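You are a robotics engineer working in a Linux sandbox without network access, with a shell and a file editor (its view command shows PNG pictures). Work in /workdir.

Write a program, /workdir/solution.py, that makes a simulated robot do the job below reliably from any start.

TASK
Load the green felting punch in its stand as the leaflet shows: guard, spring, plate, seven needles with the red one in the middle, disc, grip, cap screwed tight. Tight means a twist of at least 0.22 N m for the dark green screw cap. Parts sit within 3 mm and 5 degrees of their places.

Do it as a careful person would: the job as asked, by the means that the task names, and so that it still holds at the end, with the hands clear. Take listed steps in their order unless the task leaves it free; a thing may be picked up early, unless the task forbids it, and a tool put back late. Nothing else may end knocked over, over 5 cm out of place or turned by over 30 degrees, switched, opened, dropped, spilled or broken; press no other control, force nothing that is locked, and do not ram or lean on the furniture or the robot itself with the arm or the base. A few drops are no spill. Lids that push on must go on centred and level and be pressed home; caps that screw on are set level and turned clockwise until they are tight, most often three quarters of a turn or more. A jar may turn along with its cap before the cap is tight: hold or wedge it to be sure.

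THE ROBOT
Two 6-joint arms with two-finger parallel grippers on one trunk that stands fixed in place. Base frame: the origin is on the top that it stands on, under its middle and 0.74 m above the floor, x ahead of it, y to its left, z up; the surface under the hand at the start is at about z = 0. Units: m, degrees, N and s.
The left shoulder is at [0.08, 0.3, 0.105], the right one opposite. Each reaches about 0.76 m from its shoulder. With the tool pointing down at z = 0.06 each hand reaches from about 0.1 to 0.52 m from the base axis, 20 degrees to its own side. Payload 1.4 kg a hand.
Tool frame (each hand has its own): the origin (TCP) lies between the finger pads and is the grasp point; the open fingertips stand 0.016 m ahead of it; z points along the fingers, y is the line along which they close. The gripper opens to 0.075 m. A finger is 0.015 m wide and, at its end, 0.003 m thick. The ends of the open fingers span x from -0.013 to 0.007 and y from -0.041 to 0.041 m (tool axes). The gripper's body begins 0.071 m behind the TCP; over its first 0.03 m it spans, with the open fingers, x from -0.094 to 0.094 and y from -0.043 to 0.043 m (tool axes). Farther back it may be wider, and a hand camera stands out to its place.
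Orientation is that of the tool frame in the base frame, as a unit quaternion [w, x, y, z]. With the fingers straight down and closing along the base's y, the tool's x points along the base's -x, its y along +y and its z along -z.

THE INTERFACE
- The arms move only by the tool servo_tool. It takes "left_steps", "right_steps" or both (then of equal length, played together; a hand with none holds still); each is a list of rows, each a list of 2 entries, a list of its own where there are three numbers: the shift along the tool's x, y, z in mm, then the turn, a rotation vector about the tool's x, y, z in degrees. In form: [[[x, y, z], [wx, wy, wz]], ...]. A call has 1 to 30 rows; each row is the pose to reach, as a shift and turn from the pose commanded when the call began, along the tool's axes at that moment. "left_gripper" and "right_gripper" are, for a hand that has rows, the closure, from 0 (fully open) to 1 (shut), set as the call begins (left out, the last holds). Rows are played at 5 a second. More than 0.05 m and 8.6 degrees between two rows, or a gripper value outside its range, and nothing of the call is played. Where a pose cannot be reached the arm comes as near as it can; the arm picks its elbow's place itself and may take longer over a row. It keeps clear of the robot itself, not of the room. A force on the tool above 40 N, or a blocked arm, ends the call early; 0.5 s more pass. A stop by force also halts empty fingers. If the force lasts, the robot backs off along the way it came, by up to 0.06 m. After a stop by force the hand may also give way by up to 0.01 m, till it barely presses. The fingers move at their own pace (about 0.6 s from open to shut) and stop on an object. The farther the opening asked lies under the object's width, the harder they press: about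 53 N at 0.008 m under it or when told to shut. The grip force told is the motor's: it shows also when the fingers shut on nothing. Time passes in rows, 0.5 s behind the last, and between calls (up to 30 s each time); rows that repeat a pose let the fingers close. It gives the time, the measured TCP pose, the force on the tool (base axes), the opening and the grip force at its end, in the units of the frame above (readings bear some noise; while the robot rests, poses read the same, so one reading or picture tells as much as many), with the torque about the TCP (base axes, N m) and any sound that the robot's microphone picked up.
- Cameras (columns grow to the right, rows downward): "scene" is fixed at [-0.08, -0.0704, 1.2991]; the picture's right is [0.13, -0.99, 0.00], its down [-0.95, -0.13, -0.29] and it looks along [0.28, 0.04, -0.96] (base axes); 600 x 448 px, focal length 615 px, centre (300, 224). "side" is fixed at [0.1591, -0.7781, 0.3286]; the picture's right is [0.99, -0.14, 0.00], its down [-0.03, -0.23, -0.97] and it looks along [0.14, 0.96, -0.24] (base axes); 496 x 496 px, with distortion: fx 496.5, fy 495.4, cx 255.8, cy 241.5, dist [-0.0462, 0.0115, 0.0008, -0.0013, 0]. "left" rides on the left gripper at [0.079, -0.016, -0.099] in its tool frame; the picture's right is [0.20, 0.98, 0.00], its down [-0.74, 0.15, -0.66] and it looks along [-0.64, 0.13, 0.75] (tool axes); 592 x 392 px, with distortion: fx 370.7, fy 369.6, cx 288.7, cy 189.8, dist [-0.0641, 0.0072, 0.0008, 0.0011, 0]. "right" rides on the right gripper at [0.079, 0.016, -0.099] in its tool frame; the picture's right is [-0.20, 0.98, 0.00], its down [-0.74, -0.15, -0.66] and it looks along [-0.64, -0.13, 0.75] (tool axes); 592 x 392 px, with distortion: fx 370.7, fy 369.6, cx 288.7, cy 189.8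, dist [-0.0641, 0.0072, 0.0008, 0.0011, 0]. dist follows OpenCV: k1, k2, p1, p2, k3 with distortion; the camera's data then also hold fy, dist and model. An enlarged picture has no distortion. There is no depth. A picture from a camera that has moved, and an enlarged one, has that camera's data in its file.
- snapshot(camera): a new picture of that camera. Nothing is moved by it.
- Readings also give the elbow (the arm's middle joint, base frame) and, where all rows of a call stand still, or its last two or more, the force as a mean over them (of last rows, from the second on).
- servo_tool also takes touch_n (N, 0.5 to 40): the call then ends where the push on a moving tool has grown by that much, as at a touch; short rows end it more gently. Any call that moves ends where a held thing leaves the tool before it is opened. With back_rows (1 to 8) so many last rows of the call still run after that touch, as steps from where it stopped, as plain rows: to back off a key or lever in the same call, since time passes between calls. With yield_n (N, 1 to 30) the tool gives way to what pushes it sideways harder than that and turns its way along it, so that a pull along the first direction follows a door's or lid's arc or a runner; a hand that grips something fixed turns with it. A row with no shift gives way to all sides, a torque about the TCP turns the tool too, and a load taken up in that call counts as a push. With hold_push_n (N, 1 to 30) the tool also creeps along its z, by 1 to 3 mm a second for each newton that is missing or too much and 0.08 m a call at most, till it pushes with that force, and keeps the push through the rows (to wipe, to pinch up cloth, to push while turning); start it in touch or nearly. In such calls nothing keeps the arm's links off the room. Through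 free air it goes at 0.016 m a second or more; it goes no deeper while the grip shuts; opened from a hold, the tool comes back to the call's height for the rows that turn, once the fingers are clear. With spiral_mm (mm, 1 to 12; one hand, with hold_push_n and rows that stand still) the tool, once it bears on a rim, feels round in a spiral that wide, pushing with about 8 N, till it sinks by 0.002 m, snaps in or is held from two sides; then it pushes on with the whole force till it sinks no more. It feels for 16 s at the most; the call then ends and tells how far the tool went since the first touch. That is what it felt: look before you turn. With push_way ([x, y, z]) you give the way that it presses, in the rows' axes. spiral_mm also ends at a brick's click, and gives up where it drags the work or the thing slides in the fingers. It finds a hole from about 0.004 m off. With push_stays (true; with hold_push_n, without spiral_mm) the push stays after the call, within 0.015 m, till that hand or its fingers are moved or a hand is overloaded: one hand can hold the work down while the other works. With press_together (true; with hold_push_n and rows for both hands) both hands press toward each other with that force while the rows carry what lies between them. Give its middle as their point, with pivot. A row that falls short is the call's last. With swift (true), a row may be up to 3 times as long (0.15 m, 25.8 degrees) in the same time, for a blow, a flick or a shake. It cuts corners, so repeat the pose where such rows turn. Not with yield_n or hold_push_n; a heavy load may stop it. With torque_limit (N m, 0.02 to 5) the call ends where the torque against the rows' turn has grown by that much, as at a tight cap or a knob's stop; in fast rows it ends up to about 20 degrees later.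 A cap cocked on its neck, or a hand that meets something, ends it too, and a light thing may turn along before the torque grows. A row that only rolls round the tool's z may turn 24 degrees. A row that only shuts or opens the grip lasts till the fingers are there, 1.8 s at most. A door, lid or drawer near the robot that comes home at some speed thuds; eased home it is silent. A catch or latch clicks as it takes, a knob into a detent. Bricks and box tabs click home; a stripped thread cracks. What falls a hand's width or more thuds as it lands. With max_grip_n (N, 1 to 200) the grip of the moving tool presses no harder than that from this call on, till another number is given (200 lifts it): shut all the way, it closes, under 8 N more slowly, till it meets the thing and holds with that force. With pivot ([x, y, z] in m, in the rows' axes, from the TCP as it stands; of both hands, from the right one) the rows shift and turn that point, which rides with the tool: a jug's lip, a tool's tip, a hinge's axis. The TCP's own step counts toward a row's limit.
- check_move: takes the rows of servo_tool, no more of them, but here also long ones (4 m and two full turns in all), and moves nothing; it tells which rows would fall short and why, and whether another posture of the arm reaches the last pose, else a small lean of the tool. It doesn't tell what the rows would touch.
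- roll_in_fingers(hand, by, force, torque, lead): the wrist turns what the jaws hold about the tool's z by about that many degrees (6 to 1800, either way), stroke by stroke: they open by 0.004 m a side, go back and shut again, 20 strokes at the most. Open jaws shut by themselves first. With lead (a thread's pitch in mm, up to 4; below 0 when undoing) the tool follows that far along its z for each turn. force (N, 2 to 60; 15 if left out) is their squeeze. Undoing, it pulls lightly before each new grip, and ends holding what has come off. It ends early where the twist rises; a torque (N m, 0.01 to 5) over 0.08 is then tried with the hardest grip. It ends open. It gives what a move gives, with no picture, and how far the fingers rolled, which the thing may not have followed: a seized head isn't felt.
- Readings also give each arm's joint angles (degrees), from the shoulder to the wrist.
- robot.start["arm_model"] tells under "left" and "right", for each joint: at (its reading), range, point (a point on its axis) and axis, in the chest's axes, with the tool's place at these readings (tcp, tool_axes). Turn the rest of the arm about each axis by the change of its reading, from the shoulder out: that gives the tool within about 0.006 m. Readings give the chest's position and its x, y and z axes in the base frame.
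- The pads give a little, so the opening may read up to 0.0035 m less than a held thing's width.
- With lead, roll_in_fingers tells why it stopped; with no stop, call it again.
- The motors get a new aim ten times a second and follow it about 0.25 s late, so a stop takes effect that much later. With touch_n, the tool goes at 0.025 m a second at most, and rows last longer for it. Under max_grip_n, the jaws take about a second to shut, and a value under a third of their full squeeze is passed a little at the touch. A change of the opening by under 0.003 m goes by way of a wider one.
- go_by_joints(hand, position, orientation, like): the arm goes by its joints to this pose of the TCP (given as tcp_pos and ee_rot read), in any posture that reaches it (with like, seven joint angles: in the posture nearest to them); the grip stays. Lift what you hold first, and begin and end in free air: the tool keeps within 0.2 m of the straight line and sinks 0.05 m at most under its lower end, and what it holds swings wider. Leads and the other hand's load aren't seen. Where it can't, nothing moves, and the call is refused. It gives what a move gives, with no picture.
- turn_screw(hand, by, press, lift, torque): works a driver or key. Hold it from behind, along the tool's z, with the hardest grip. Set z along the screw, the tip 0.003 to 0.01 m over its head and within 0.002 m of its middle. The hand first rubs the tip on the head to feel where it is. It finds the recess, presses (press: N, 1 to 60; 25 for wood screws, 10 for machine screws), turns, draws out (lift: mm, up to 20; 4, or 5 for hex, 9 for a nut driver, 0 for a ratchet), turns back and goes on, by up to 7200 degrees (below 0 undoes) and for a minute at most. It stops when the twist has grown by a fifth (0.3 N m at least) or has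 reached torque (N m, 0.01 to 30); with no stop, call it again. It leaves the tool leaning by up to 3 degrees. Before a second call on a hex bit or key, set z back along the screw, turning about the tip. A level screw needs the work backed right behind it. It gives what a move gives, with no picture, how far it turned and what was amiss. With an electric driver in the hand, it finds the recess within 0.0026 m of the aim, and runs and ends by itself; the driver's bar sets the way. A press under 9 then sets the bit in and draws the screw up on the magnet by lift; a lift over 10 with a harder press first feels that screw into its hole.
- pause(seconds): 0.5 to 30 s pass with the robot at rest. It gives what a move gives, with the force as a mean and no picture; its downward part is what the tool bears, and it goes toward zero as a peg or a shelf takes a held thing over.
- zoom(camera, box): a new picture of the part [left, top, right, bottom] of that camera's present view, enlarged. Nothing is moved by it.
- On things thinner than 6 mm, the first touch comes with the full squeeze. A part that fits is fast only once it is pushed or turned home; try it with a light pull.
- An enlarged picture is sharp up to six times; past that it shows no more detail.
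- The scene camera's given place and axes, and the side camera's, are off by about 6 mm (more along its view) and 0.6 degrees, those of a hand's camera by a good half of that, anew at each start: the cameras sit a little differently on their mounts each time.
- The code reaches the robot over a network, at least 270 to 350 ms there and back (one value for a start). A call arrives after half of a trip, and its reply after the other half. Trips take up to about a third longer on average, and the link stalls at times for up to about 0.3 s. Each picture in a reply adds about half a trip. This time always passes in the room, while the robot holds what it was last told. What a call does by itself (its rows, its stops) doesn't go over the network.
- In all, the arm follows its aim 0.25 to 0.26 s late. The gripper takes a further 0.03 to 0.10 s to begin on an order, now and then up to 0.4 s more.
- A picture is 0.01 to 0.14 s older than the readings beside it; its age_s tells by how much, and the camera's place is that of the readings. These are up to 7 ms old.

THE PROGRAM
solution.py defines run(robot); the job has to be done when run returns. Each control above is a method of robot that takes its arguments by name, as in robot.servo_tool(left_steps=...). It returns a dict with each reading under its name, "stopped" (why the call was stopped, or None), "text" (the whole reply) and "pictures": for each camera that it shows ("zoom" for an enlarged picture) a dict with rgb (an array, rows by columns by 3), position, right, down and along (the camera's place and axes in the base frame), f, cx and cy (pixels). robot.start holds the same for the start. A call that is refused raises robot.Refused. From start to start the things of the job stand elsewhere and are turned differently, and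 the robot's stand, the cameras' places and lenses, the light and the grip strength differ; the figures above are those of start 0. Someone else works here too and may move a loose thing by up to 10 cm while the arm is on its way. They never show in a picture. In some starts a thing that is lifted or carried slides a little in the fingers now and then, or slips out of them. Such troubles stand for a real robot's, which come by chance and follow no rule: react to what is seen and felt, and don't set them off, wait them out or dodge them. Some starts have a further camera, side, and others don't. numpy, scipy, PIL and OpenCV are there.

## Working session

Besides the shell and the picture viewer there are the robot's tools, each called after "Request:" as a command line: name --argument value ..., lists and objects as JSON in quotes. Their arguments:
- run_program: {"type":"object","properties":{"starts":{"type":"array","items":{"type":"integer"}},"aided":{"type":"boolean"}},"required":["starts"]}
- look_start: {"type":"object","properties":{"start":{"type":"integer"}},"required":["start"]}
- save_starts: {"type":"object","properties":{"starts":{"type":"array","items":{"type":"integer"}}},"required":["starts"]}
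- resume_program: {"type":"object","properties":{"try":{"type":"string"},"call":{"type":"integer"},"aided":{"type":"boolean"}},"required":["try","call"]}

Start 0 reads:
time: 0.0
left_tcp_pos: [0.3977, 0.2945, 0.1102]
left_ee_rot: [-0.005, -0.003, 1.0, -0.006]
left_wrist_force: [0.5, -0.4, 0.0]
left_moment: [-0.02, -0.05, -0.02]
left_gripper_width: 0.0751
left_grasp_force: 0.1
left_joint angles: [0.5, 25.1, 0.0, 77.3, 78.1, 89.3, 0.7]
left_elbow: [0.1921, 0.2989, 0.3441]
right_tcp_pos: [0.3982, -0.2943, 0.1216]
right_ee_rot: [-0.011, 0.003, 1.0, 0.006]
right_wrist_force: [0.2, 0.5, -0.6]
right_moment: [0.0, -0.03, 0.01]
right_gripper_width: 0.0751
right_grasp_force: 0.1
right_joint angles: [0.5, 26.0, 0.0, 73.5, 81.7, 89.3, 0.8]
right_elbow: [0.196, -0.299, 0.3421]
chest position: [0.0001, 0.0001, 0.1051]
chest axes: [[1.0, 0.0, 0.0], [0.0, 1.0, 0.0], [0.0, 0.0, 1.0]]
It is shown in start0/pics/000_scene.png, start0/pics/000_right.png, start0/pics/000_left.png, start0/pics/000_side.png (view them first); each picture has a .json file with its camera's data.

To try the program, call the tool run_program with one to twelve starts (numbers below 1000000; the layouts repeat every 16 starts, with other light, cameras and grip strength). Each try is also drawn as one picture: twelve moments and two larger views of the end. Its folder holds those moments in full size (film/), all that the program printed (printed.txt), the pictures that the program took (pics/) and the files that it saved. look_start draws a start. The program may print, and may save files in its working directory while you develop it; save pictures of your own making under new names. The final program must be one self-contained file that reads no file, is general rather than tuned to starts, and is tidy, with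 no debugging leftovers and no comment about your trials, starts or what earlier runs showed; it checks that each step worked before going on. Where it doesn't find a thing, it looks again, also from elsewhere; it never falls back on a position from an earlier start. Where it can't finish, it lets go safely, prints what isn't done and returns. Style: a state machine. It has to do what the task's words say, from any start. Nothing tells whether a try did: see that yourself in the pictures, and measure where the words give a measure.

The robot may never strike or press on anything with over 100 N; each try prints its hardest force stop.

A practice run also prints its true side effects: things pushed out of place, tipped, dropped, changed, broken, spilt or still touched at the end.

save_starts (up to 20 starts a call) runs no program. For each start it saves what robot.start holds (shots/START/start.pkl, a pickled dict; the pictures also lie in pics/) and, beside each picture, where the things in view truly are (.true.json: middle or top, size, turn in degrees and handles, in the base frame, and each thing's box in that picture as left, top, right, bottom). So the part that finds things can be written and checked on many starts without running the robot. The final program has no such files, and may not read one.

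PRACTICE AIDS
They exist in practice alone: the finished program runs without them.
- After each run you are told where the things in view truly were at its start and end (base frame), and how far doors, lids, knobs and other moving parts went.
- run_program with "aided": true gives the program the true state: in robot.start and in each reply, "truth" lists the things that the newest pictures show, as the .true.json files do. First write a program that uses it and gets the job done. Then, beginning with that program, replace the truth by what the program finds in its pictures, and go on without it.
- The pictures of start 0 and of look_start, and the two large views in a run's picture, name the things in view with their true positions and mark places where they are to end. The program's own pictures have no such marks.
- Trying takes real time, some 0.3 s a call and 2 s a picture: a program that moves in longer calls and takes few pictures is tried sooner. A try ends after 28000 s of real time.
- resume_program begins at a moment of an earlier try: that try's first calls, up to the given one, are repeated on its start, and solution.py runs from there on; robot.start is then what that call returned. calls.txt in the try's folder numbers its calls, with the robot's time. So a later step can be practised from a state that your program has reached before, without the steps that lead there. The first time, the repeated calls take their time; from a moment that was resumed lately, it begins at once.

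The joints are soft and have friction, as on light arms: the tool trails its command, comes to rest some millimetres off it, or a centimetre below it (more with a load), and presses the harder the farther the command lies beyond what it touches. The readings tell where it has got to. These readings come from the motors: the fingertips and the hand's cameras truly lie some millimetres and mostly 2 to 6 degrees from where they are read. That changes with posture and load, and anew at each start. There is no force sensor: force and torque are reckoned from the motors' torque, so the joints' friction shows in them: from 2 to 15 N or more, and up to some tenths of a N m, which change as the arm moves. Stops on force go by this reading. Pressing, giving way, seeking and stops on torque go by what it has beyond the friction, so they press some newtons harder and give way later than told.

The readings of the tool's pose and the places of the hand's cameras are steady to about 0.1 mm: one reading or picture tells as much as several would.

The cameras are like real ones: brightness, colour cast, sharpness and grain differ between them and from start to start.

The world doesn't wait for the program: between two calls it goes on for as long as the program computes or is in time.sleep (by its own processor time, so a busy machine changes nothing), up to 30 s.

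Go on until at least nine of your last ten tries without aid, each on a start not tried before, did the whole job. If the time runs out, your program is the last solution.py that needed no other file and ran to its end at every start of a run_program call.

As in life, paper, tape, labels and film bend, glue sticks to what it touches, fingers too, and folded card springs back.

```bash
cd /workdir; ls -laR . | head -50; cat start0/pics/*.json; nproc; free -g; python3 -c "import cv2, scipy, numpy; print(cv2.__version__, scipy.__version__, numpy.__version__)"; python3 --version; pip list 2>/dev/null
```

```text
.:
total 16
drwxr-xr-x  4 agent agent 4096 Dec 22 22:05 .
drwxr-xr-x 22 root  root  4096 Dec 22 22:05 ..
drwxr-xr-x  2 agent agent 4096 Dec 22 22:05 pics
drwxr-xr-x  3 agent agent 4096 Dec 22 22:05 start0

./pics:
total 8
drwxr-xr-x 2 agent agent 4096 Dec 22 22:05 .
drwxr-xr-x 4 agent agent 4096 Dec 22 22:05 ..

./start0:
total 12
drwxr-xr-x 3 agent agent 4096 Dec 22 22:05 .
drwxr-xr-x 4 agent agent 4096 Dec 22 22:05 ..
drwxr-xr-x 2 agent agent 4096 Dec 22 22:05 pics

./start0/pics:
total 1268
drwxr-xr-x 2 agent agent   4096 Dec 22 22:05 .
drwxr-xr-x 3 agent agent   4096 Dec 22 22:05 ..
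-rw-r--r-- 1 agent agent    276 Jan  1  1970 000_left.json
-rw-r--r-- 1 agent agent 233382 Jan  1  1970 000_left.png
-rw-r--r-- 1 agent agent    276 Jan  1  1970 000_right.json
-rw-r--r-- 1 agent agent 315055 Jan  1  1970 000_right.png
-rw-r--r-- 1 agent agent    197 Jan  1  1970 000_scene.json
-rw-r--r-- 1 agent agent 403146 Jan  1  1970 000_scene.png
-rw-r--r-- 1 agent agent    277 Jan  1  1970 000_side.json
-rw-r--r-- 1 agent agent 318343 Jan  1  1970 000_side.png
{"position": [0.3194, 0.2795, 0.2091], "right": [-0.2077, 0.9781, -0.0089], "down": [0.7444, 0.164, 0.6473], "along": [0.6346, 0.1278, -0.7622], "f": 370.7, "cx": 288.7, "cy": 189.8, "fy": 369.6, "dist": [-0.0641, 0.0072, 0.0008, 0.0011, 0], "model": "radial", "age_s": 0.087}{"position": [0.321, -0.2783, 0.2227], "right": [0.2085, 0.978, 0.0083], "down": [0.7514, -0.1656, 0.6388], "along": [0.6261, -0.1269, -0.7693], "f": 370.7, "cx": 288.7, "cy": 189.8, "fy": 369.6, "dist": [-0.0641, 0.0072, 0.0008, 0.0011, 0], "model": "radial", "age_s": 0.081}{"position": [-0.08, -0.0704, 1.2991], "right": [0.1345, -0.9909, 0.0], "down": [-0.9497, -0.1289, -0.2856], "along": [0.283, 0.0384, -0.9584], "f": 615.4, "cx": 300.0, "cy": 224.0, "age_s": 0.104}{"position": [0.1591, -0.7781, 0.3286], "right": [0.9902, -0.1398, 0.0], "down": [-0.0331, -0.2342, -0.9716], "along": [0.1358, 0.9621, -0.2365], "f": 496.5, "cx": 255.8, "cy": 241.5, "fy": 495.4, "dist": [-0.0462, 0.0115, 0.0008, -0.0013, 0], "model": "radial", "age_s": 0.09}2
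               total        used        free      shared  buff/cache   available
Mem:               3           0           3           0           0           3
Swap:              0           0           0
4.12.0 1.16.1 2.3.5
Python 3.13.15
```

View /workdir/start0/pics/000_scene.png

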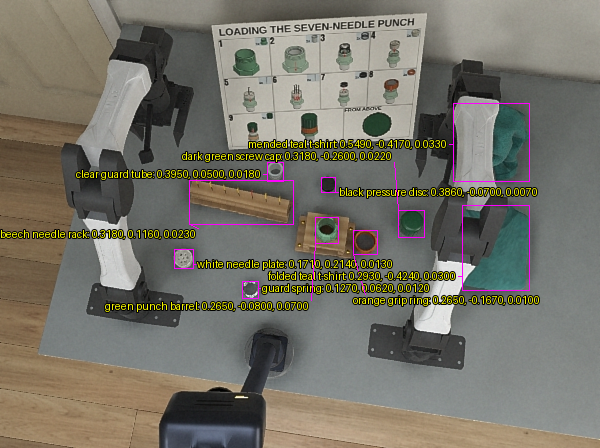

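View /workdir/start0/pics/000_right.png

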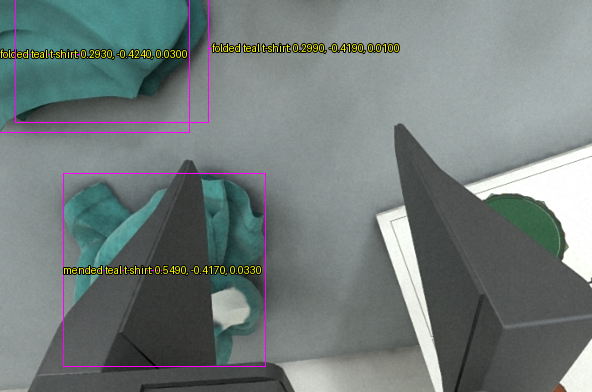

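View /workdir/start0/pics/000_left.png

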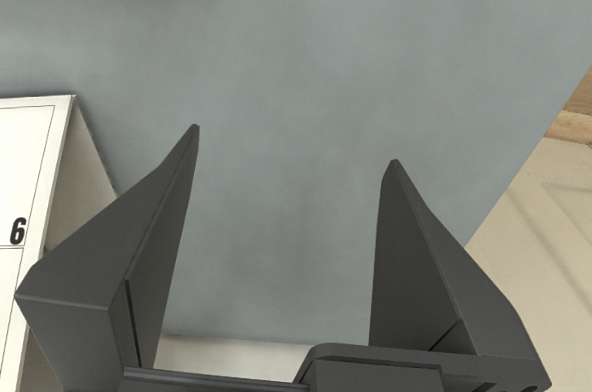

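View /workdir/start0/pics/000_side.png

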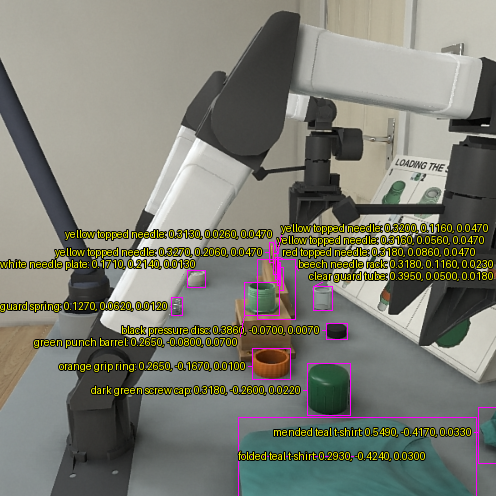

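Request:
save_starts --starts '[0,1,2,3,4,5,6,7,8,9,10,11,12,13,14,15]'

```text
shots/0: start.pkl, pics/000_scene.true.json, pics/000_right.true.json, pics/000_left.true.json, pics/000_side.true.json
shots/1: start.pkl, pics/000_scene.true.json, pics/000_right.true.json, pics/000_left.true.json, pics/000_side.true.json
shots/2: start.pkl, pics/000_scene.true.json, pics/000_right.true.json, pics/000_left.true.json, pics/000_side.true.json
shots/3: start.pkl, pics/000_scene.true.json, pics/000_right.true.json, pics/000_left.true.json, pics/000_side.true.json
shots/4: start.pkl, pics/000_scene.true.json, pics/000_right.true.json, pics/000_left.true.json, pics/000_side.true.json
shots/5: start.pkl, pics/000_scene.true.json, pics/000_right.true.json, pics/000_left.true.json, pics/000_side.true.json
shots/6: start.pkl, pics/000_scene.true.json, pics/000_right.true.json, pics/000_left.true.json, pics/000_side.true.json
shots/7: start.pkl, pics/000_scene.true.json, pics/000_right.true.json, pics/000_left.true.json, pics/000_side.true.json
shots/8: start.pkl, pics/000_scene.true.json, pics/000_right.true.json, pics/000_left.true.json, pics/000_side.true.json
shots/9: start.pkl, pics/000_scene.true.json, pics/000_right.true.json, pics/000_left.true.json, pics/000_side.true.json
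shots/10: start.pkl, pics/000_scene.true.json, pics/000_right.true.json, pics/000_left.true.json, pics/000_side.true.json
shots/11: start.pkl, pics/000_scene.true.json, pics/000_right.true.json, pics/000_left.true.json, pics/000_side.true.json
shots/12: start.pkl, pics/000_scene.true.json, pics/000_right.true.json, pics/000_left.true.json, pics/000_side.true.json
shots/13: start.pkl, pics/000_scene.true.json, pics/000_right.true.json, pics/000_left.true.json, pics/000_side.true.json
shots/14: start.pkl, pics/000_scene.true.json, pics/000_right.true.json, pics/000_left.true.json, pics/000_side.true.json
shots/15: start.pkl, pics/000_scene.true.json, pics/000_right.true.json, pics/000_left.true.json, pics/000_side.true.json
```

```bash
cd /workdir; cat > solution.py <<'EOF'
import numpy as np, cv2, pickle
def run(robot):
    s = robot.start
    print({k:(v if k not in ('pictures',) else list(v)) for k,v in s.items()})
    print([m for m in dir(robot) if not m.startswith('_')])
    boxes = [[205,5,435,155],[210,20,330,110],[315,10,435,100],[215,70,335,160],[310,60,430,150],[285,195,385,270],[180,160,300,250],[160,235,270,315],[260,150,350,215],[350,195,440,265]]
    for b in boxes:
        r = robot.zoom(camera='scene', box=b)
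        z = r['pictures']['zoom']
        print({k:(v if k!='rgb' else v.shape) for k,v in z.items()})
    print(r['text'])
    for b in [[225,230,345,350],[230,330,360,430],[160,260,230,330]]:
        r = robot.zoom(camera='side', box=b)
EOF
```

```text
(no output)
```

Request:
run_program --starts '[0]' --aided true

```text
start 0: the program ran to its end; ended at 7 s after 13 calls; force stops 0; side effects: none; picture: runs/002_start0/film.png
truly, at the start (base frame, m): clear guard tube middle [0.395, 0.05, 0.018], turned -106.0 degrees; guard spring middle [0.127, 0.062, 0.012], turned -66.0 degrees; white needle plate middle [0.171, 0.214, 0.013], turned -75.0 degrees; red topped needle middle [0.318, 0.086, 0.047], turned -4.0 degrees; yellow topped needle middle [0.316, 0.056, 0.047], turned -4.0 degrees; yellow topped needle middle [0.313, 0.026, 0.047], turned -4.0 degrees; yellow topped needle middle [0.327, 0.206, 0.047], turned -4.0 degrees; yellow topped needle middle [0.32, 0.116, 0.047], turned -4.0 degrees; black pressure disc middle [0.386, -0.07, 0.007], turned 136.0 degrees; orange grip ring middle [0.265, -0.167, 0.01], turned -101.0 degrees; dark green screw cap middle [0.318, -0.26, 0.022], turned -25.0 degrees; folded teal t-shirt middle [0.293, -0.424, 0.03], turned -89.0 degrees; folded teal t-shirt middle [0.299, -0.419, 0.01], turned -91.0 degrees; beech needle rack middle [0.318, 0.116, 0.023], turned -94.0 degrees; mended teal t-shirt middle [0.549, -0.417, 0.033], its own corners (two of the hem, then the upper outer ends) [[0.451, -0.443, 0.002], [0.542, -0.455, 0.002], [0.622, -0.484, 0.003], [0.508, -0.348, 0.003]], the middle of its top edge [0.651, -0.383, 0.009], 22% lying open; green punch barrel middle [0.265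, -0.08, 0.07], turned -90.0 degrees
truly, at the end (base frame, m): clear guard tube middle [0.395, 0.05, 0.018], turned -106.0 degrees; guard spring middle [0.127, 0.062, 0.012], turned -66.0 degrees; white needle plate middle [0.171, 0.214, 0.013], turned -75.0 degrees; red topped needle middle [0.318, 0.086, 0.047], turned -4.0 degrees; yellow topped needle middle [0.316, 0.056, 0.047], turned -4.0 degrees; yellow topped needle middle [0.313, 0.026, 0.047], turned -4.0 degrees; yellow topped needle middle [0.327, 0.206, 0.047], turned -4.0 degrees; yellow topped needle middle [0.32, 0.116, 0.047], turned -4.0 degrees; black pressure disc middle [0.386, -0.07, 0.007], turned 136.0 degrees; orange grip ring middle [0.265, -0.167, 0.01], turned -101.0 degrees; dark green screw cap middle [0.318, -0.26, 0.022], turned -25.0 degrees; folded teal t-shirt middle [0.293, -0.424, 0.03], turned -89.0 degrees; folded teal t-shirt middle [0.299, -0.419, 0.01], turned -91.0 degrees; beech needle rack middle [0.318, 0.116, 0.023], turned -94.0 degrees; mended teal t-shirt middle [0.549, -0.417, 0.033], its own corners (two of the hem, then the upper outer ends) [[0.451, -0.443, 0.002], [0.542, -0.455, 0.002], [0.622, -0.484, 0.003], [0.508, -0.348, 0.003]], the middle of its top edge [0.651, -0.383, 0.009], 22% lying open; green punch barrel middle [0.265, -0.08, 0.07], turned -90.0 degrees
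array([ 0.283 ,  0.0384, -0.9584]), 'f': 1605.5, 'cx': 247.8, 'cy': 584.3, 'age_s': 0.081, 'rgb': (448, 600, 3)}
{'position': array([-0.08  , -0.0704,  1.2991]), 'right': array([ 0.1345, -0.9909,  0.    ]), 'down': array([-0.9497, -0.1289, -0.2856]), 'along': array([ 0.283 ,  0.0384, -0.9584]), 'f': 3063.5, 'cx': 449.3, 'cy': 1015.5, 'age_s': 0.087, 'rgb': (448, 600, 3)}
{'position': array([-0.08  , -0.0704,  1.2991]), 'right': array([ 0.1345, -0.9909,  0.    ]), 'down': array([-0.9497, -0.1289, -0.2856]), 'along': array([ 0.283 ,  0.0384, -0.9584]), 'f': 3063.5, 'cx': -73.3, 'cy': 1065.2, 'age_s': 0.082, 'rgb': (448, 600, 3)}
{'position': array([-0.08  , -0.0704,  1.2991]), 'right': array([ 0.1345, -0.9909,  0.    ]), 'down': array([-0.9497, -0.1289, -0.2856]), 'along': array([ 0.283 ,  0.0384, -0.9584]), 'f': 3063.5, 'cx': 424.4, 'cy': 766.6, 'age_s': 0.081, 'rgb': (448, 600, 3)}
{'position': array([-0.08  , -0.0704,  1.2991]), 'right': array([ 0.1345, -0.9909,  0.    ]), 'down': array([-0.9497, -0.1289, -0.2856]), 'along': array([ 0.283 ,  0.0384, -0.9584]), 'f': 3063.5, 'cx': -48.4, 'cy': 816.4, 'age_s': 0.097, 'rgb': (448, 600, 3)}
{'position': array([-0.08  , -0.0704,  1.2991]), 'right': array([ 0.1345, -0.9909,  0.    ]), 'down': array([-0.9497, -0.1289, -0.2856]), 'along': array([ 0.283 ,  0.0384, -0.9584]), 'f': 3676.2, 'cx': 90.9, 'cy': 173.2, 'age_s': 0.093, 'rgb': (448, 600, 3)}
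{'position': array([-0.08  , -0.0704,  1.2991]), 'right': array([ 0.1345, -0.9909,  0.    ]), 'down': array([-0.9497, -0.1289, -0.2856]), 'along': array([ 0.283 ,  0.0384, -0.9584]), 'f': 3063.5, 'cx': 598.7, 'cy': 318.6, 'age_s': 0.079, 'rgb': (448, 600, 3)}
{'position': array([-0.08  , -0.0704,  1.2991]), 'right': array([ 0.1345, -0.9909,  0.    ]), 'down': array([-0.9497, -0.1289, -0.2856]), 'along': array([ 0.283 ,  0.0384, -0.9584]), 'f': 3356.9, 'cx': 763.6, 'cy': -54.2, 'age_s': 0.085, 'rgb': (448, 600, 3)}
{'position': array([-0.08  , -0.0704,  1.2991]), 'right': array([ 0.1345, -0.9909,  0.    ]), 'down': array([-0.9497, -0.1289, -0.2856]), 'along': array([ 0.283 ,  0.0384, -0.9584]), 'f': 4102.9, 'cx': 266.7, 'cy': 500.7, 'age_s': 0.094, 'rgb': (448, 600, 3)}
{'position': array([-0.08  , -0.0704,  1.2991]), 'right': array([ 0.1345, -0.9909,  0.    ]), 'down': array([-0.9497, -0.1289, -0.2856]), 'along': array([ 0.283 ,  0.0384, -0.9584]), 'f': 3938.8, 'cx': -308.0, 'cy': 185.6, 'age_s': 0.08, 'rgb': (448, 600, 3)}
6.40 times; it has an f, cx and cy of its own
```

```bash
cd /workdir; ls -R runs shots/0 | head -80; head -c 9000 runs/002_start0/printed.txt; echo; cat runs/002_start0/calls.txt; cat shots/0/pics/000_scene.true.json
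```

```text
runs:
002_start0

runs/002_start0:
calls.txt
film
film.png
pics
printed.txt
solution.py

runs/002_start0/film:
00_0s.png
01_0s.png
02_0s.png
03_5s.png
04_5s.png
05_5s.png
06_5s.png
07_5s.png
08_5s.png
09_7s.png
10_7s.png
11_7s.png

runs/002_start0/pics:
000_left.json
000_left.png
000_right.json
000_right.png
000_scene.json
000_scene.png
000_side.json
000_side.png
001_zoom.json
001_zoom.png
002_zoom.json
002_zoom.png
003_zoom.json
003_zoom.png
004_zoom.json
004_zoom.png
005_zoom.json
005_zoom.png
006_zoom.json
006_zoom.png
007_zoom.json
007_zoom.png
008_zoom.json
008_zoom.png
009_zoom.json
009_zoom.png
010_zoom.json
010_zoom.png
012_zoom.json
012_zoom.png
013_zoom.json
013_zoom.png
014_zoom.json
014_zoom.png

shots/0:
pics
start.pkl

shots/0/pics:
000_left.json
000_left.png
000_left.true.json
000_right.json
000_right.png
000_right.true.json
000_scene.json
000_scene.png
000_scene.true.json
000_side.json
000_side.png
000_side.true.json
{'stopped': None, 'text': 'time: 0.0\nleft_tcp_pos: [0.3977, 0.2945, 0.1102]\nleft_ee_rot: [-0.005, -0.003, 1.0, -0.006]\nleft_wrist_force: [0.5, -0.4, 0.0]\nleft_moment: [-0.02, -0.05, -0.02]\nleft_gripper_width: 0.0751\nleft_grasp_force: 0.1\nleft_joint angles: [0.5, 25.1, 0.0, 77.3, 78.1, 89.3, 0.7]\nleft_elbow: [0.1921, 0.2989, 0.3441]\nright_tcp_pos: [0.3982, -0.2943, 0.1216]\nright_ee_rot: [-0.011, 0.003, 1.0, 0.006]\nright_wrist_force: [0.2, 0.5, -0.6]\nright_moment: [0.0, -0.03, 0.01]\nright_gripper_width: 0.0751\nright_grasp_force: 0.1\nright_joint angles: [0.5, 26.0, 0.0, 73.5, 81.7, 89.3, 0.8]\nright_elbow: [0.196, -0.299, 0.3421]\nchest position: [0.0001, 0.0001, 0.1051]\nchest axes: [[1.0, 0.0, 0.0], [0.0, 1.0, 0.0], [0.0, 0.0, 1.0]]', 'time': 0.0, 'left_tcp_pos': [0.3977, 0.2945, 0.1102], 'left_ee_rot': [-0.005, -0.003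, 1.0, -0.006], 'left_wrist_force': [0.5, -0.4, 0.0], 'left_moment': [-0.02, -0.05, -0.02], 'left_gripper_width': 0.0751, 'left_grasp_force': 0.1, 'left_joint angles': [0.5, 25.1, 0.0, 77.3, 78.1, 89.3, 0.7], 'left_elbow': [0.1921, 0.2989, 0.3441], 'right_tcp_pos': [0.3982, -0.2943, 0.1216], 'right_ee_rot': [-0.011, 0.003, 1.0, 0.006], 'right_wrist_force': [0.2, 0.5, -0.6], 'right_moment': [0.0, -0.03, 0.01], 'right_gripper_width': 0.0751, 'right_grasp_force': 0.1, 'right_joint angles': [0.5, 26.0, 0.0, 73.5, 81.7, 89.3, 0.8], 'right_elbow': [0.196, -0.299, 0.3421], 'chest position': [0.0001, 0.0001, 0.1051], 'chest axes': [[1.0, 0.0, 0.0], [0.0, 1.0, 0.0], [0.0, 0.0, 1.0]], 'truth': [{'name': 'clear guard tube', 'centre': [0.395, 0.05, 0.018], 'size': [0.034, 0.034, 0.035], 'yaw': -106.0, 'tilt': 0, 'foot_top_z': [0.0, 0.035]}, {'name': 'guard spring', 'centre': [0.127, 0.062, 0.012], 'size': [0.033, 0.033, 0.024], 'yaw': -66.0, 'tilt': 0, 'foot_top_z': [0.0, 0.024]}, {'name': 'white needle plate', 'centre': [0.171, 0.214, 0.013], 'size': [0.039, 0.039, 0.025], 'yaw': -75.0, 'tilt': 0, 'foot_top_z': [0.0, 0.025]}, {'name': 'red topped needle', 'centre': [0.318, 0.086, 0.047], 'size': [0.005, 0.002, 0.079], 'yaw': -4.0, 'tilt': 1, 'foot_top_z': [0.008, 0.087]}, {'name': 'yellow topped needle', 'centre': [0.316, 0.056, 0.047], 'size': [0.005, 0.002, 0.079], 'yaw': -4.0, 'tilt': 1, 'foot_top_z': [0.008, 0.087]}, {'name': 'yellow topped needle', 'centre': [0.313, 0.026, 0.047], 'size': [0.005, 0.002, 0.079], 'yaw': -4.0, 'tilt': 1, 'foot_top_z': [0.008, 0.087]}, {'name': 'yellow topped needle', 'centre': [0.327, 0.206, 0.047], 'size': [0.005, 0.002, 0.079], 'yaw': -4.0, 'tilt': 1, 'foot_top_z': [0.008, 0.087]}, {'name': 'yellow topped needle', 'centre': [0.32, 0.116, 0.047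], 'size': [0.005, 0.002, 0.079], 'yaw': -4.0, 'tilt': 1, 'foot_top_z': [0.008, 0.087]}, {'name': 'black pressure disc', 'centre': [0.386, -0.07, 0.007], 'size': [0.033, 0.033, 0.014], 'yaw': 136.0, 'tilt': 0, 'foot_top_z': [0.0, 0.014]}, {'name': 'orange grip ring', 'centre': [0.265, -0.167, 0.01], 'size': [0.05, 0.05, 0.02], 'yaw': -101.0, 'tilt': 0, 'foot_top_z': [0.0, 0.02]}, {'name': 'dark green screw cap', 'centre': [0.318, -0.26, 0.022], 'size': [0.049, 0.049, 0.044], 'yaw': -25.0, 'tilt': 0, 'foot_top_z': [0.0, 0.044]}, {'name': 'folded teal t-shirt', 'centre': [0.293, -0.424, 0.03], 'size': [0.18, 0.199, 0.02], 'yaw': -89.0, 'tilt': 0, 'foot_top_z': [0.02, 0.041]}, {'name': 'folded teal t-shirt', 'centre': [0.299, -0.419, 0.01], 'size': [0.18, 0.199, 0.02], 'yaw': -91.0, 'tilt': 0, 'foot_top_z': [-0.002, 0.022]}, {'name': 'beech needle rack', 'centre': [0.318, 0.116, 0.023], 'size': [0.224, 0.052, 0.046], 'yaw': -94.0, 'tilt': 0, 'foot_top_z': [0.0, 0.046]}, {'name': 'mended teal t-shirt', 'centre': [0.549, -0.417, 0.033], 'corners': [[0.461, -0.474, 0.008], [0.617, -0.496, 0.012], [0.653, -0.376, 0.003], [0.481, -0.338, 0.01]], 'top_z': 0.112, 'own_corners': [[0.451, -0.443, 0.002], [0.542, -0.455, 0.002], [0.622, -0.484, 0.003], [0.508, -0.348, 0.003]], 'lies_open': 0.22, 'neck': [0.651, -0.383, 0.009]}, {'name': 'green punch barrel', 'centre': [0.265, -0.08, 0.07], 'size': [0.046, 0.053, 0.044], 'yaw': -90.0, 'tilt': 0, 'foot_top_z': [0.048, 0.092]}], 'pictures': ['scene', 'right', 'left', 'side'], 'arm_model': {'left': {'at': [0.49, 25.13, 0.0, 77.31, 78.14, 89.32, 0.74], 'range': [[-148.0, 173.0], [-88.0, 118.0], [0.0, 0.0], [2.0, 175.0], [-88.0, 88.0], [2.0, 178.0], [-118.0, 118.0]], 'point': [[0.06, 0.3, -0.0409], [0.08, 0.2998, 0.0], [0.08, 0.2998, 0.0],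 [0.1921, 0.2988, 0.2391], [0.4443, 0.2967, 0.2449], [0.483, 0.2963, 0.1705], [0.4432, 0.2963, 0.1356]], 'axis': [[0.0, 0.0, -1.0], [0.0086, 1.0, 0.0], [0.0, 0.0, 0.0], [0.0086, 1.0, 0.0], [0.0086, 1.0, 0.0], [0.9999, -0.0086, -0.0101], [0.0102, 0.0117, 0.9999]], 'slides': [False, False, False, False, False, False, False], 'tcp': [0.3978, 0.2945, 0.005], 'tool_axes': [[-0.9999, -0.0044, 0.0103], [-0.0045, 0.9999, -0.0117], [-0.0102, -0.0117, -0.9999]]}, 'right': {'at': [0.49, 25.98, 0.0, 73.53, 81.7, 89.27, 0.81], 'range': [[-148.0, 173.0], [-88.0, 118.0], [0.0, 0.0], [2.0, 175.0], [-88.0, 88.0], [2.0, 178.0], [-118.0, 118.0]], 'point': [[0.06, -0.3, -0.0409], [0.08, -0.2998, 0.0], [0.08, -0.2998, 0.0], [0.1956, -0.2988, 0.2374], [0.4472, -0.2967, 0.256], [0.4851, -0.2964, 0.1812], [0.4449, -0.2963, 0.1468]], 'axis': [[0.0, 0.0, 1.0], [-0.0085, 1.0, 0.0], [0.0, 0.0, 0.0], [-0.0085, 1.0, 0.0], [-0.0085, 1.0, 0.0], [-0.9997, -0.0085, 0.0211], [-0.0212, 0.0126, -0.9997]], 'slides': [False, False, False, False, False, False, False], 'tcp': [0.3981, -0.2944, 0.0167], 'tool_axes': [[-0.9998, 0.0057, 0.0213], [0.0059, 0.9999, 0.0125], [-0.0212, 0.0126, -0.9997]]}}}
['Refused', 'start']
{'position': array([-0.08  , -0.0704,  1.2991]), 'right': array([ 0.1345, -0.9909,  0.    ]), 'down': array([-0.9497, -0.1289, -0.2856]), 'along': array([ 0.283 ,  0.0384, -0.9584]), 'f': 1605.5, 'cx': 247.8, 'cy': 584.3, 'age_s': 0.081, 'rgb': (448, 600, 3)}
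{'position': array([-0.08  , -0.0704,  1.2991]), 'right': array([ 0.1345, -0.9909,  0.    ]), 'down': array([-0.9497, -0.1289, -0.2856]), 'along': array([ 0.283 ,  0.0384, -0.9584]), 'f': 3063.5, 'cx': 449.3, 'cy': 1015.5, 'age_s': 0.087, 'rgb': (448, 600, 3)}
{'position': array([-0.08  , -0.0704,  1.2991]), 'right': array([ 0.1345, -0.9909,  0.    ]), 'down': array([-0.9497, -0.1289, -0.2856]), 'along': array([ 0.283 ,  0.0384, -0.9584]), 'f': 3063.5, 'cx': -73.3, 'cy': 1065.2, 'age_s': 0.082, 'rgb': (448, 600, 3)}
{'position': array([-0.08  , -0.0704,  1.2991]), 'right': array([ 0.1345, -0.9909,  0.    ]), 'down': array([-0.9497, -0.1289, -0.2856]), 'along': array([ 0.283 ,  0.0384, -0.9584]), 'f': 3063.5, 'cx': 424.4, 'cy': 766.6, 'age_s': 0.081, 'rgb': (448, 600, 3)}
{'position': array([-0.08  , -0.0704,  1.2991]), 'right': array([ 0.1345, -0.9909,  0.    ]), 'down': array([-0.9497, -0.1289, -0.2856]), 'along': array([ 0.283 ,  0.0384, -0.9584]), 'f': 3063.5, 'cx': -48.4, 'cy': 816.4, 'age_s': 0.097, 'rgb': (448, 600, 3)}
{'position': array([-0.08  , -0.0704,  1.2991]), 'right': array([ 0.1345, -0.9909,  0.    ]), 'down': array([-0.9497, -0.1289, -0.2856]), 'along': array([ 0.283 ,  0.0384, -0.9584]), 'f': 3676.2, 'cx': 90.9, 'cy': 173.2, 'age_s': 0.093, 'rgb': (448, 600, 3)}
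{'position': array([-0.08  , -0.0704,  1.2991]), 'right': array([ 0.1345, -0.9909,  0.    ]), 'down': array([-0.9497, -0.1289, -0.2856]), 'along': array([ 0.283 ,  0.0384, -0.9584]), 'f': 3063.5, 'cx': 598.7, 'cy': 318.6, 'age_s': 0.079, 'rgb': (448, 600, 3)}
{'position': array([-0.08  , -0.0704,  1.2991]), 'right': array([ 0.1345, -0.9909,  0.    ]), 'down': array([-0.9497, -0.1289, -0.2856]), 'along': array([ 0.283 ,  0.0384, -0.9584]), 'f': 3356.9, 'cx': 763.6, 'cy': -54.2, 'age_s': 0.085, 'rgb': (448, 600, 3)}
{'position': array([-0.08  , -0.0704,  1.2991]), 'right': array([ 0.1345, -0.9909,  0.    ]), 'down': array([-0.9497, -0.1289, -0.2856]), 'along': array([ 0.283 ,  0.0384, -0.9584]), 'f': 4102.9, 'cx': 266.7, 'cy': 500.7, 'age_s': 0.094, 'rgb': (448, 600, 3)}
{'position': array([-0.08  , -0.0704,  1.2991]), 'right': array([ 0.1345, -0.9909,  0.    ]), 'down': array([-0.9497, -0.1289, -0.2856]), 'along': array([ 0.283 ,  0.0384, -0.9584]), 'f': 3938.8, 'cx': -308.0, 'cy': 185.6, 'age_s': 0.08, 'rgb': (448, 600, 3)}
6.40 times; it has an f, cx and cy of its own

1 0.2 s zoom
2 0.8 s zoom
3 1.3 s zoom
4 1.9 s zoom
5 2.4 s zoom
6 3.0 s zoom
7 3.5 s zoom
8 4.0 s zoom
9 4.5 s zoom
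10 5.0 s zoom
11 5.6 s zoom
12 6.2 s zoom
13 6.7 s zoom
{"time_s": 0.0, "things": [{"name": "clear guard tube", "centre": [0.395, 0.05, 0.018], "size": [0.034, 0.034, 0.035], "yaw": -106.0, "tilt": 0, "foot_top_z": [0.0, 0.035], "box": [267, 162, 283, 181]}, {"name": "guard spring", "centre": [0.127, 0.062, 0.012], "size": [0.033, 0.033, 0.024], "yaw": -66.0, "tilt": 0, "foot_top_z": [0.0, 0.024], "box": [242, 281, 258, 298]}, {"name": "white needle plate", "centre": [0.171, 0.214, 0.013], "size": [0.039, 0.039, 0.025], "yaw": -75.0, "tilt": 0, "foot_top_z": [0.0, 0.025], "box": [174, 249, 193, 268]}, {"name": "red topped needle", "centre": [0.318, 0.086, 0.047], "size": [0.005, 0.002, 0.079], "yaw": -4.0, "tilt": 1, "foot_top_z": [0.008, 0.087]}, {"name": "yellow topped needle", "centre": [0.316, 0.056, 0.047], "size": [0.005, 0.002, 0.079], "yaw": -4.0, "tilt": 1, "foot_top_z": [0.008, 0.087]}, {"name": "yellow topped needle", "centre": [0.313, 0.026, 0.047], "size": [0.005, 0.002, 0.079], "yaw": -4.0, "tilt": 1, "foot_top_z": [0.008, 0.087]}, {"name": "yellow topped needle", "centre": [0.327, 0.206, 0.047], "size": [0.005, 0.002, 0.079], "yaw": -4.0, "tilt": 1, "foot_top_z": [0.008, 0.087]}, {"name": "yellow topped needle", "centre": [0.32, 0.116, 0.047], "size": [0.005, 0.002, 0.079], "yaw": -4.0, "tilt": 1, "foot_top_z": [0.008, 0.087]}, {"name": "black pressure disc", "centre": [0.386, -0.07, 0.007], "size": [0.033, 0.033, 0.014], "yaw": 136.0, "tilt": 0, "foot_top_z": [0.0, 0.014], "box": [321, 177, 335, 192]}, {"name": "orange grip ring", "centre": [0.265, -0.167, 0.01], "size": [0.05, 0.05, 0.02], "yaw": -101.0, "tilt": 0, "foot_top_z": [0.0, 0.02], "box": [353, 230, 377, 254]}, {"name": "dark green screw cap", "centre": [0.318, -0.26, 0.022], "size": [0.049, 0.049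, 0.044], "yaw": -25.0, "tilt": 0, "foot_top_z": [0.0, 0.044], "box": [398, 210, 424, 237]}, {"name": "folded teal t-shirt", "centre": [0.293, -0.424, 0.03], "size": [0.18, 0.199, 0.02], "yaw": -89.0, "tilt": 0, "foot_top_z": [0.02, 0.041], "box": [462, 205, 529, 290]}, {"name": "folded teal t-shirt", "centre": [0.299, -0.419, 0.01], "size": [0.18, 0.199, 0.02], "yaw": -91.0, "tilt": 0, "foot_top_z": [-0.002, 0.022]}, {"name": "beech needle rack", "centre": [0.318, 0.116, 0.023], "size": [0.224, 0.052, 0.046], "yaw": -94.0, "tilt": 0, "foot_top_z": [0.0, 0.046], "box": [189, 180, 293, 224]}, {"name": "mended teal t-shirt", "centre": [0.549, -0.417, 0.033], "corners": [[0.461, -0.474, 0.008], [0.617, -0.496, 0.012], [0.653, -0.376, 0.003], [0.481, -0.338, 0.01]], "top_z": 0.112, "own_corners": [[0.451, -0.443, 0.002], [0.542, -0.455, 0.002], [0.622, -0.484, 0.003], [0.508, -0.348, 0.003]], "lies_open": 0.22, "neck": [0.651, -0.383, 0.009], "box": [453, 103, 529, 181]}, {"name": "green punch barrel", "centre": [0.265, -0.08, 0.07], "size": [0.046, 0.053, 0.044], "yaw": -90.0, "tilt": 0, "foot_top_z": [0.048, 0.092], "box": [315, 217, 338, 243]}]}
```

```bash
cd /workdir; mkdir -p v; cat > mont.py <<'EOF'
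import sys, cv2, numpy as np
def montage(files, cols, out, scale=1.0, labels=True):
    ims=[]
    for f in files:
        im = cv2.imread(f) if isinstance(f,str) else f
        if scale!=1: im=cv2.resize(im,None,fx=scale,fy=scale,interpolation=cv2.INTER_AREA if scale<1 else cv2.INTER_CUBIC)
        if labels and isinstance(f,str):
            im=im.copy(); t='/'.join(f.split('/')[-3:]).replace('pics/','').replace('.png','')
            cv2.putText(im,t,(3,12),0,0.42,(0,0,0),3); cv2.putText(im,t,(3,12),0,0.42,(0,255,255),1)
        ims.append(im)
    h=max(i.shape[0] for i in ims); w=max(i.shape[1] for i in ims)
    rows=(len(ims)+cols-1)//cols
    M=np.zeros((rows*h,cols*w,3),np.uint8)
    for k,i in enumerate(ims):
        r,c=divmod(k,cols); M[r*h:r*h+i.shape[0],c*w:c*w+i.shape[1]]=i
    cv2.imwrite(out,M)
if __name__=='__main__':
    montage(sys.argv[4:],int(sys.argv[2]),sys.argv[1],float(sys.argv[3]))
EOF
P=runs/002_start0/pics; python3 mont.py v/a.png 2 1 $P/002_zoom.png $P/003_zoom.png $P/004_zoom.png $P/005_zoom.png;  python3 mont.py v/b.png 3 1 $P/006_zoom.png $P/007_zoom.png $P/008_zoom.png $P/009_zoom.png $P/010_zoom.png $P/001_zoom.png; python3 mont.py v/c.png 3 1 $P/012_zoom.png $P/013_zoom.png $P/014_zoom.png; python3 mont.py v/d.png 4 0.8 $(for i in $(seq 0 15); do echo shots/$i/pics/000_scene.png; done)
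```

```text
(no output)
```

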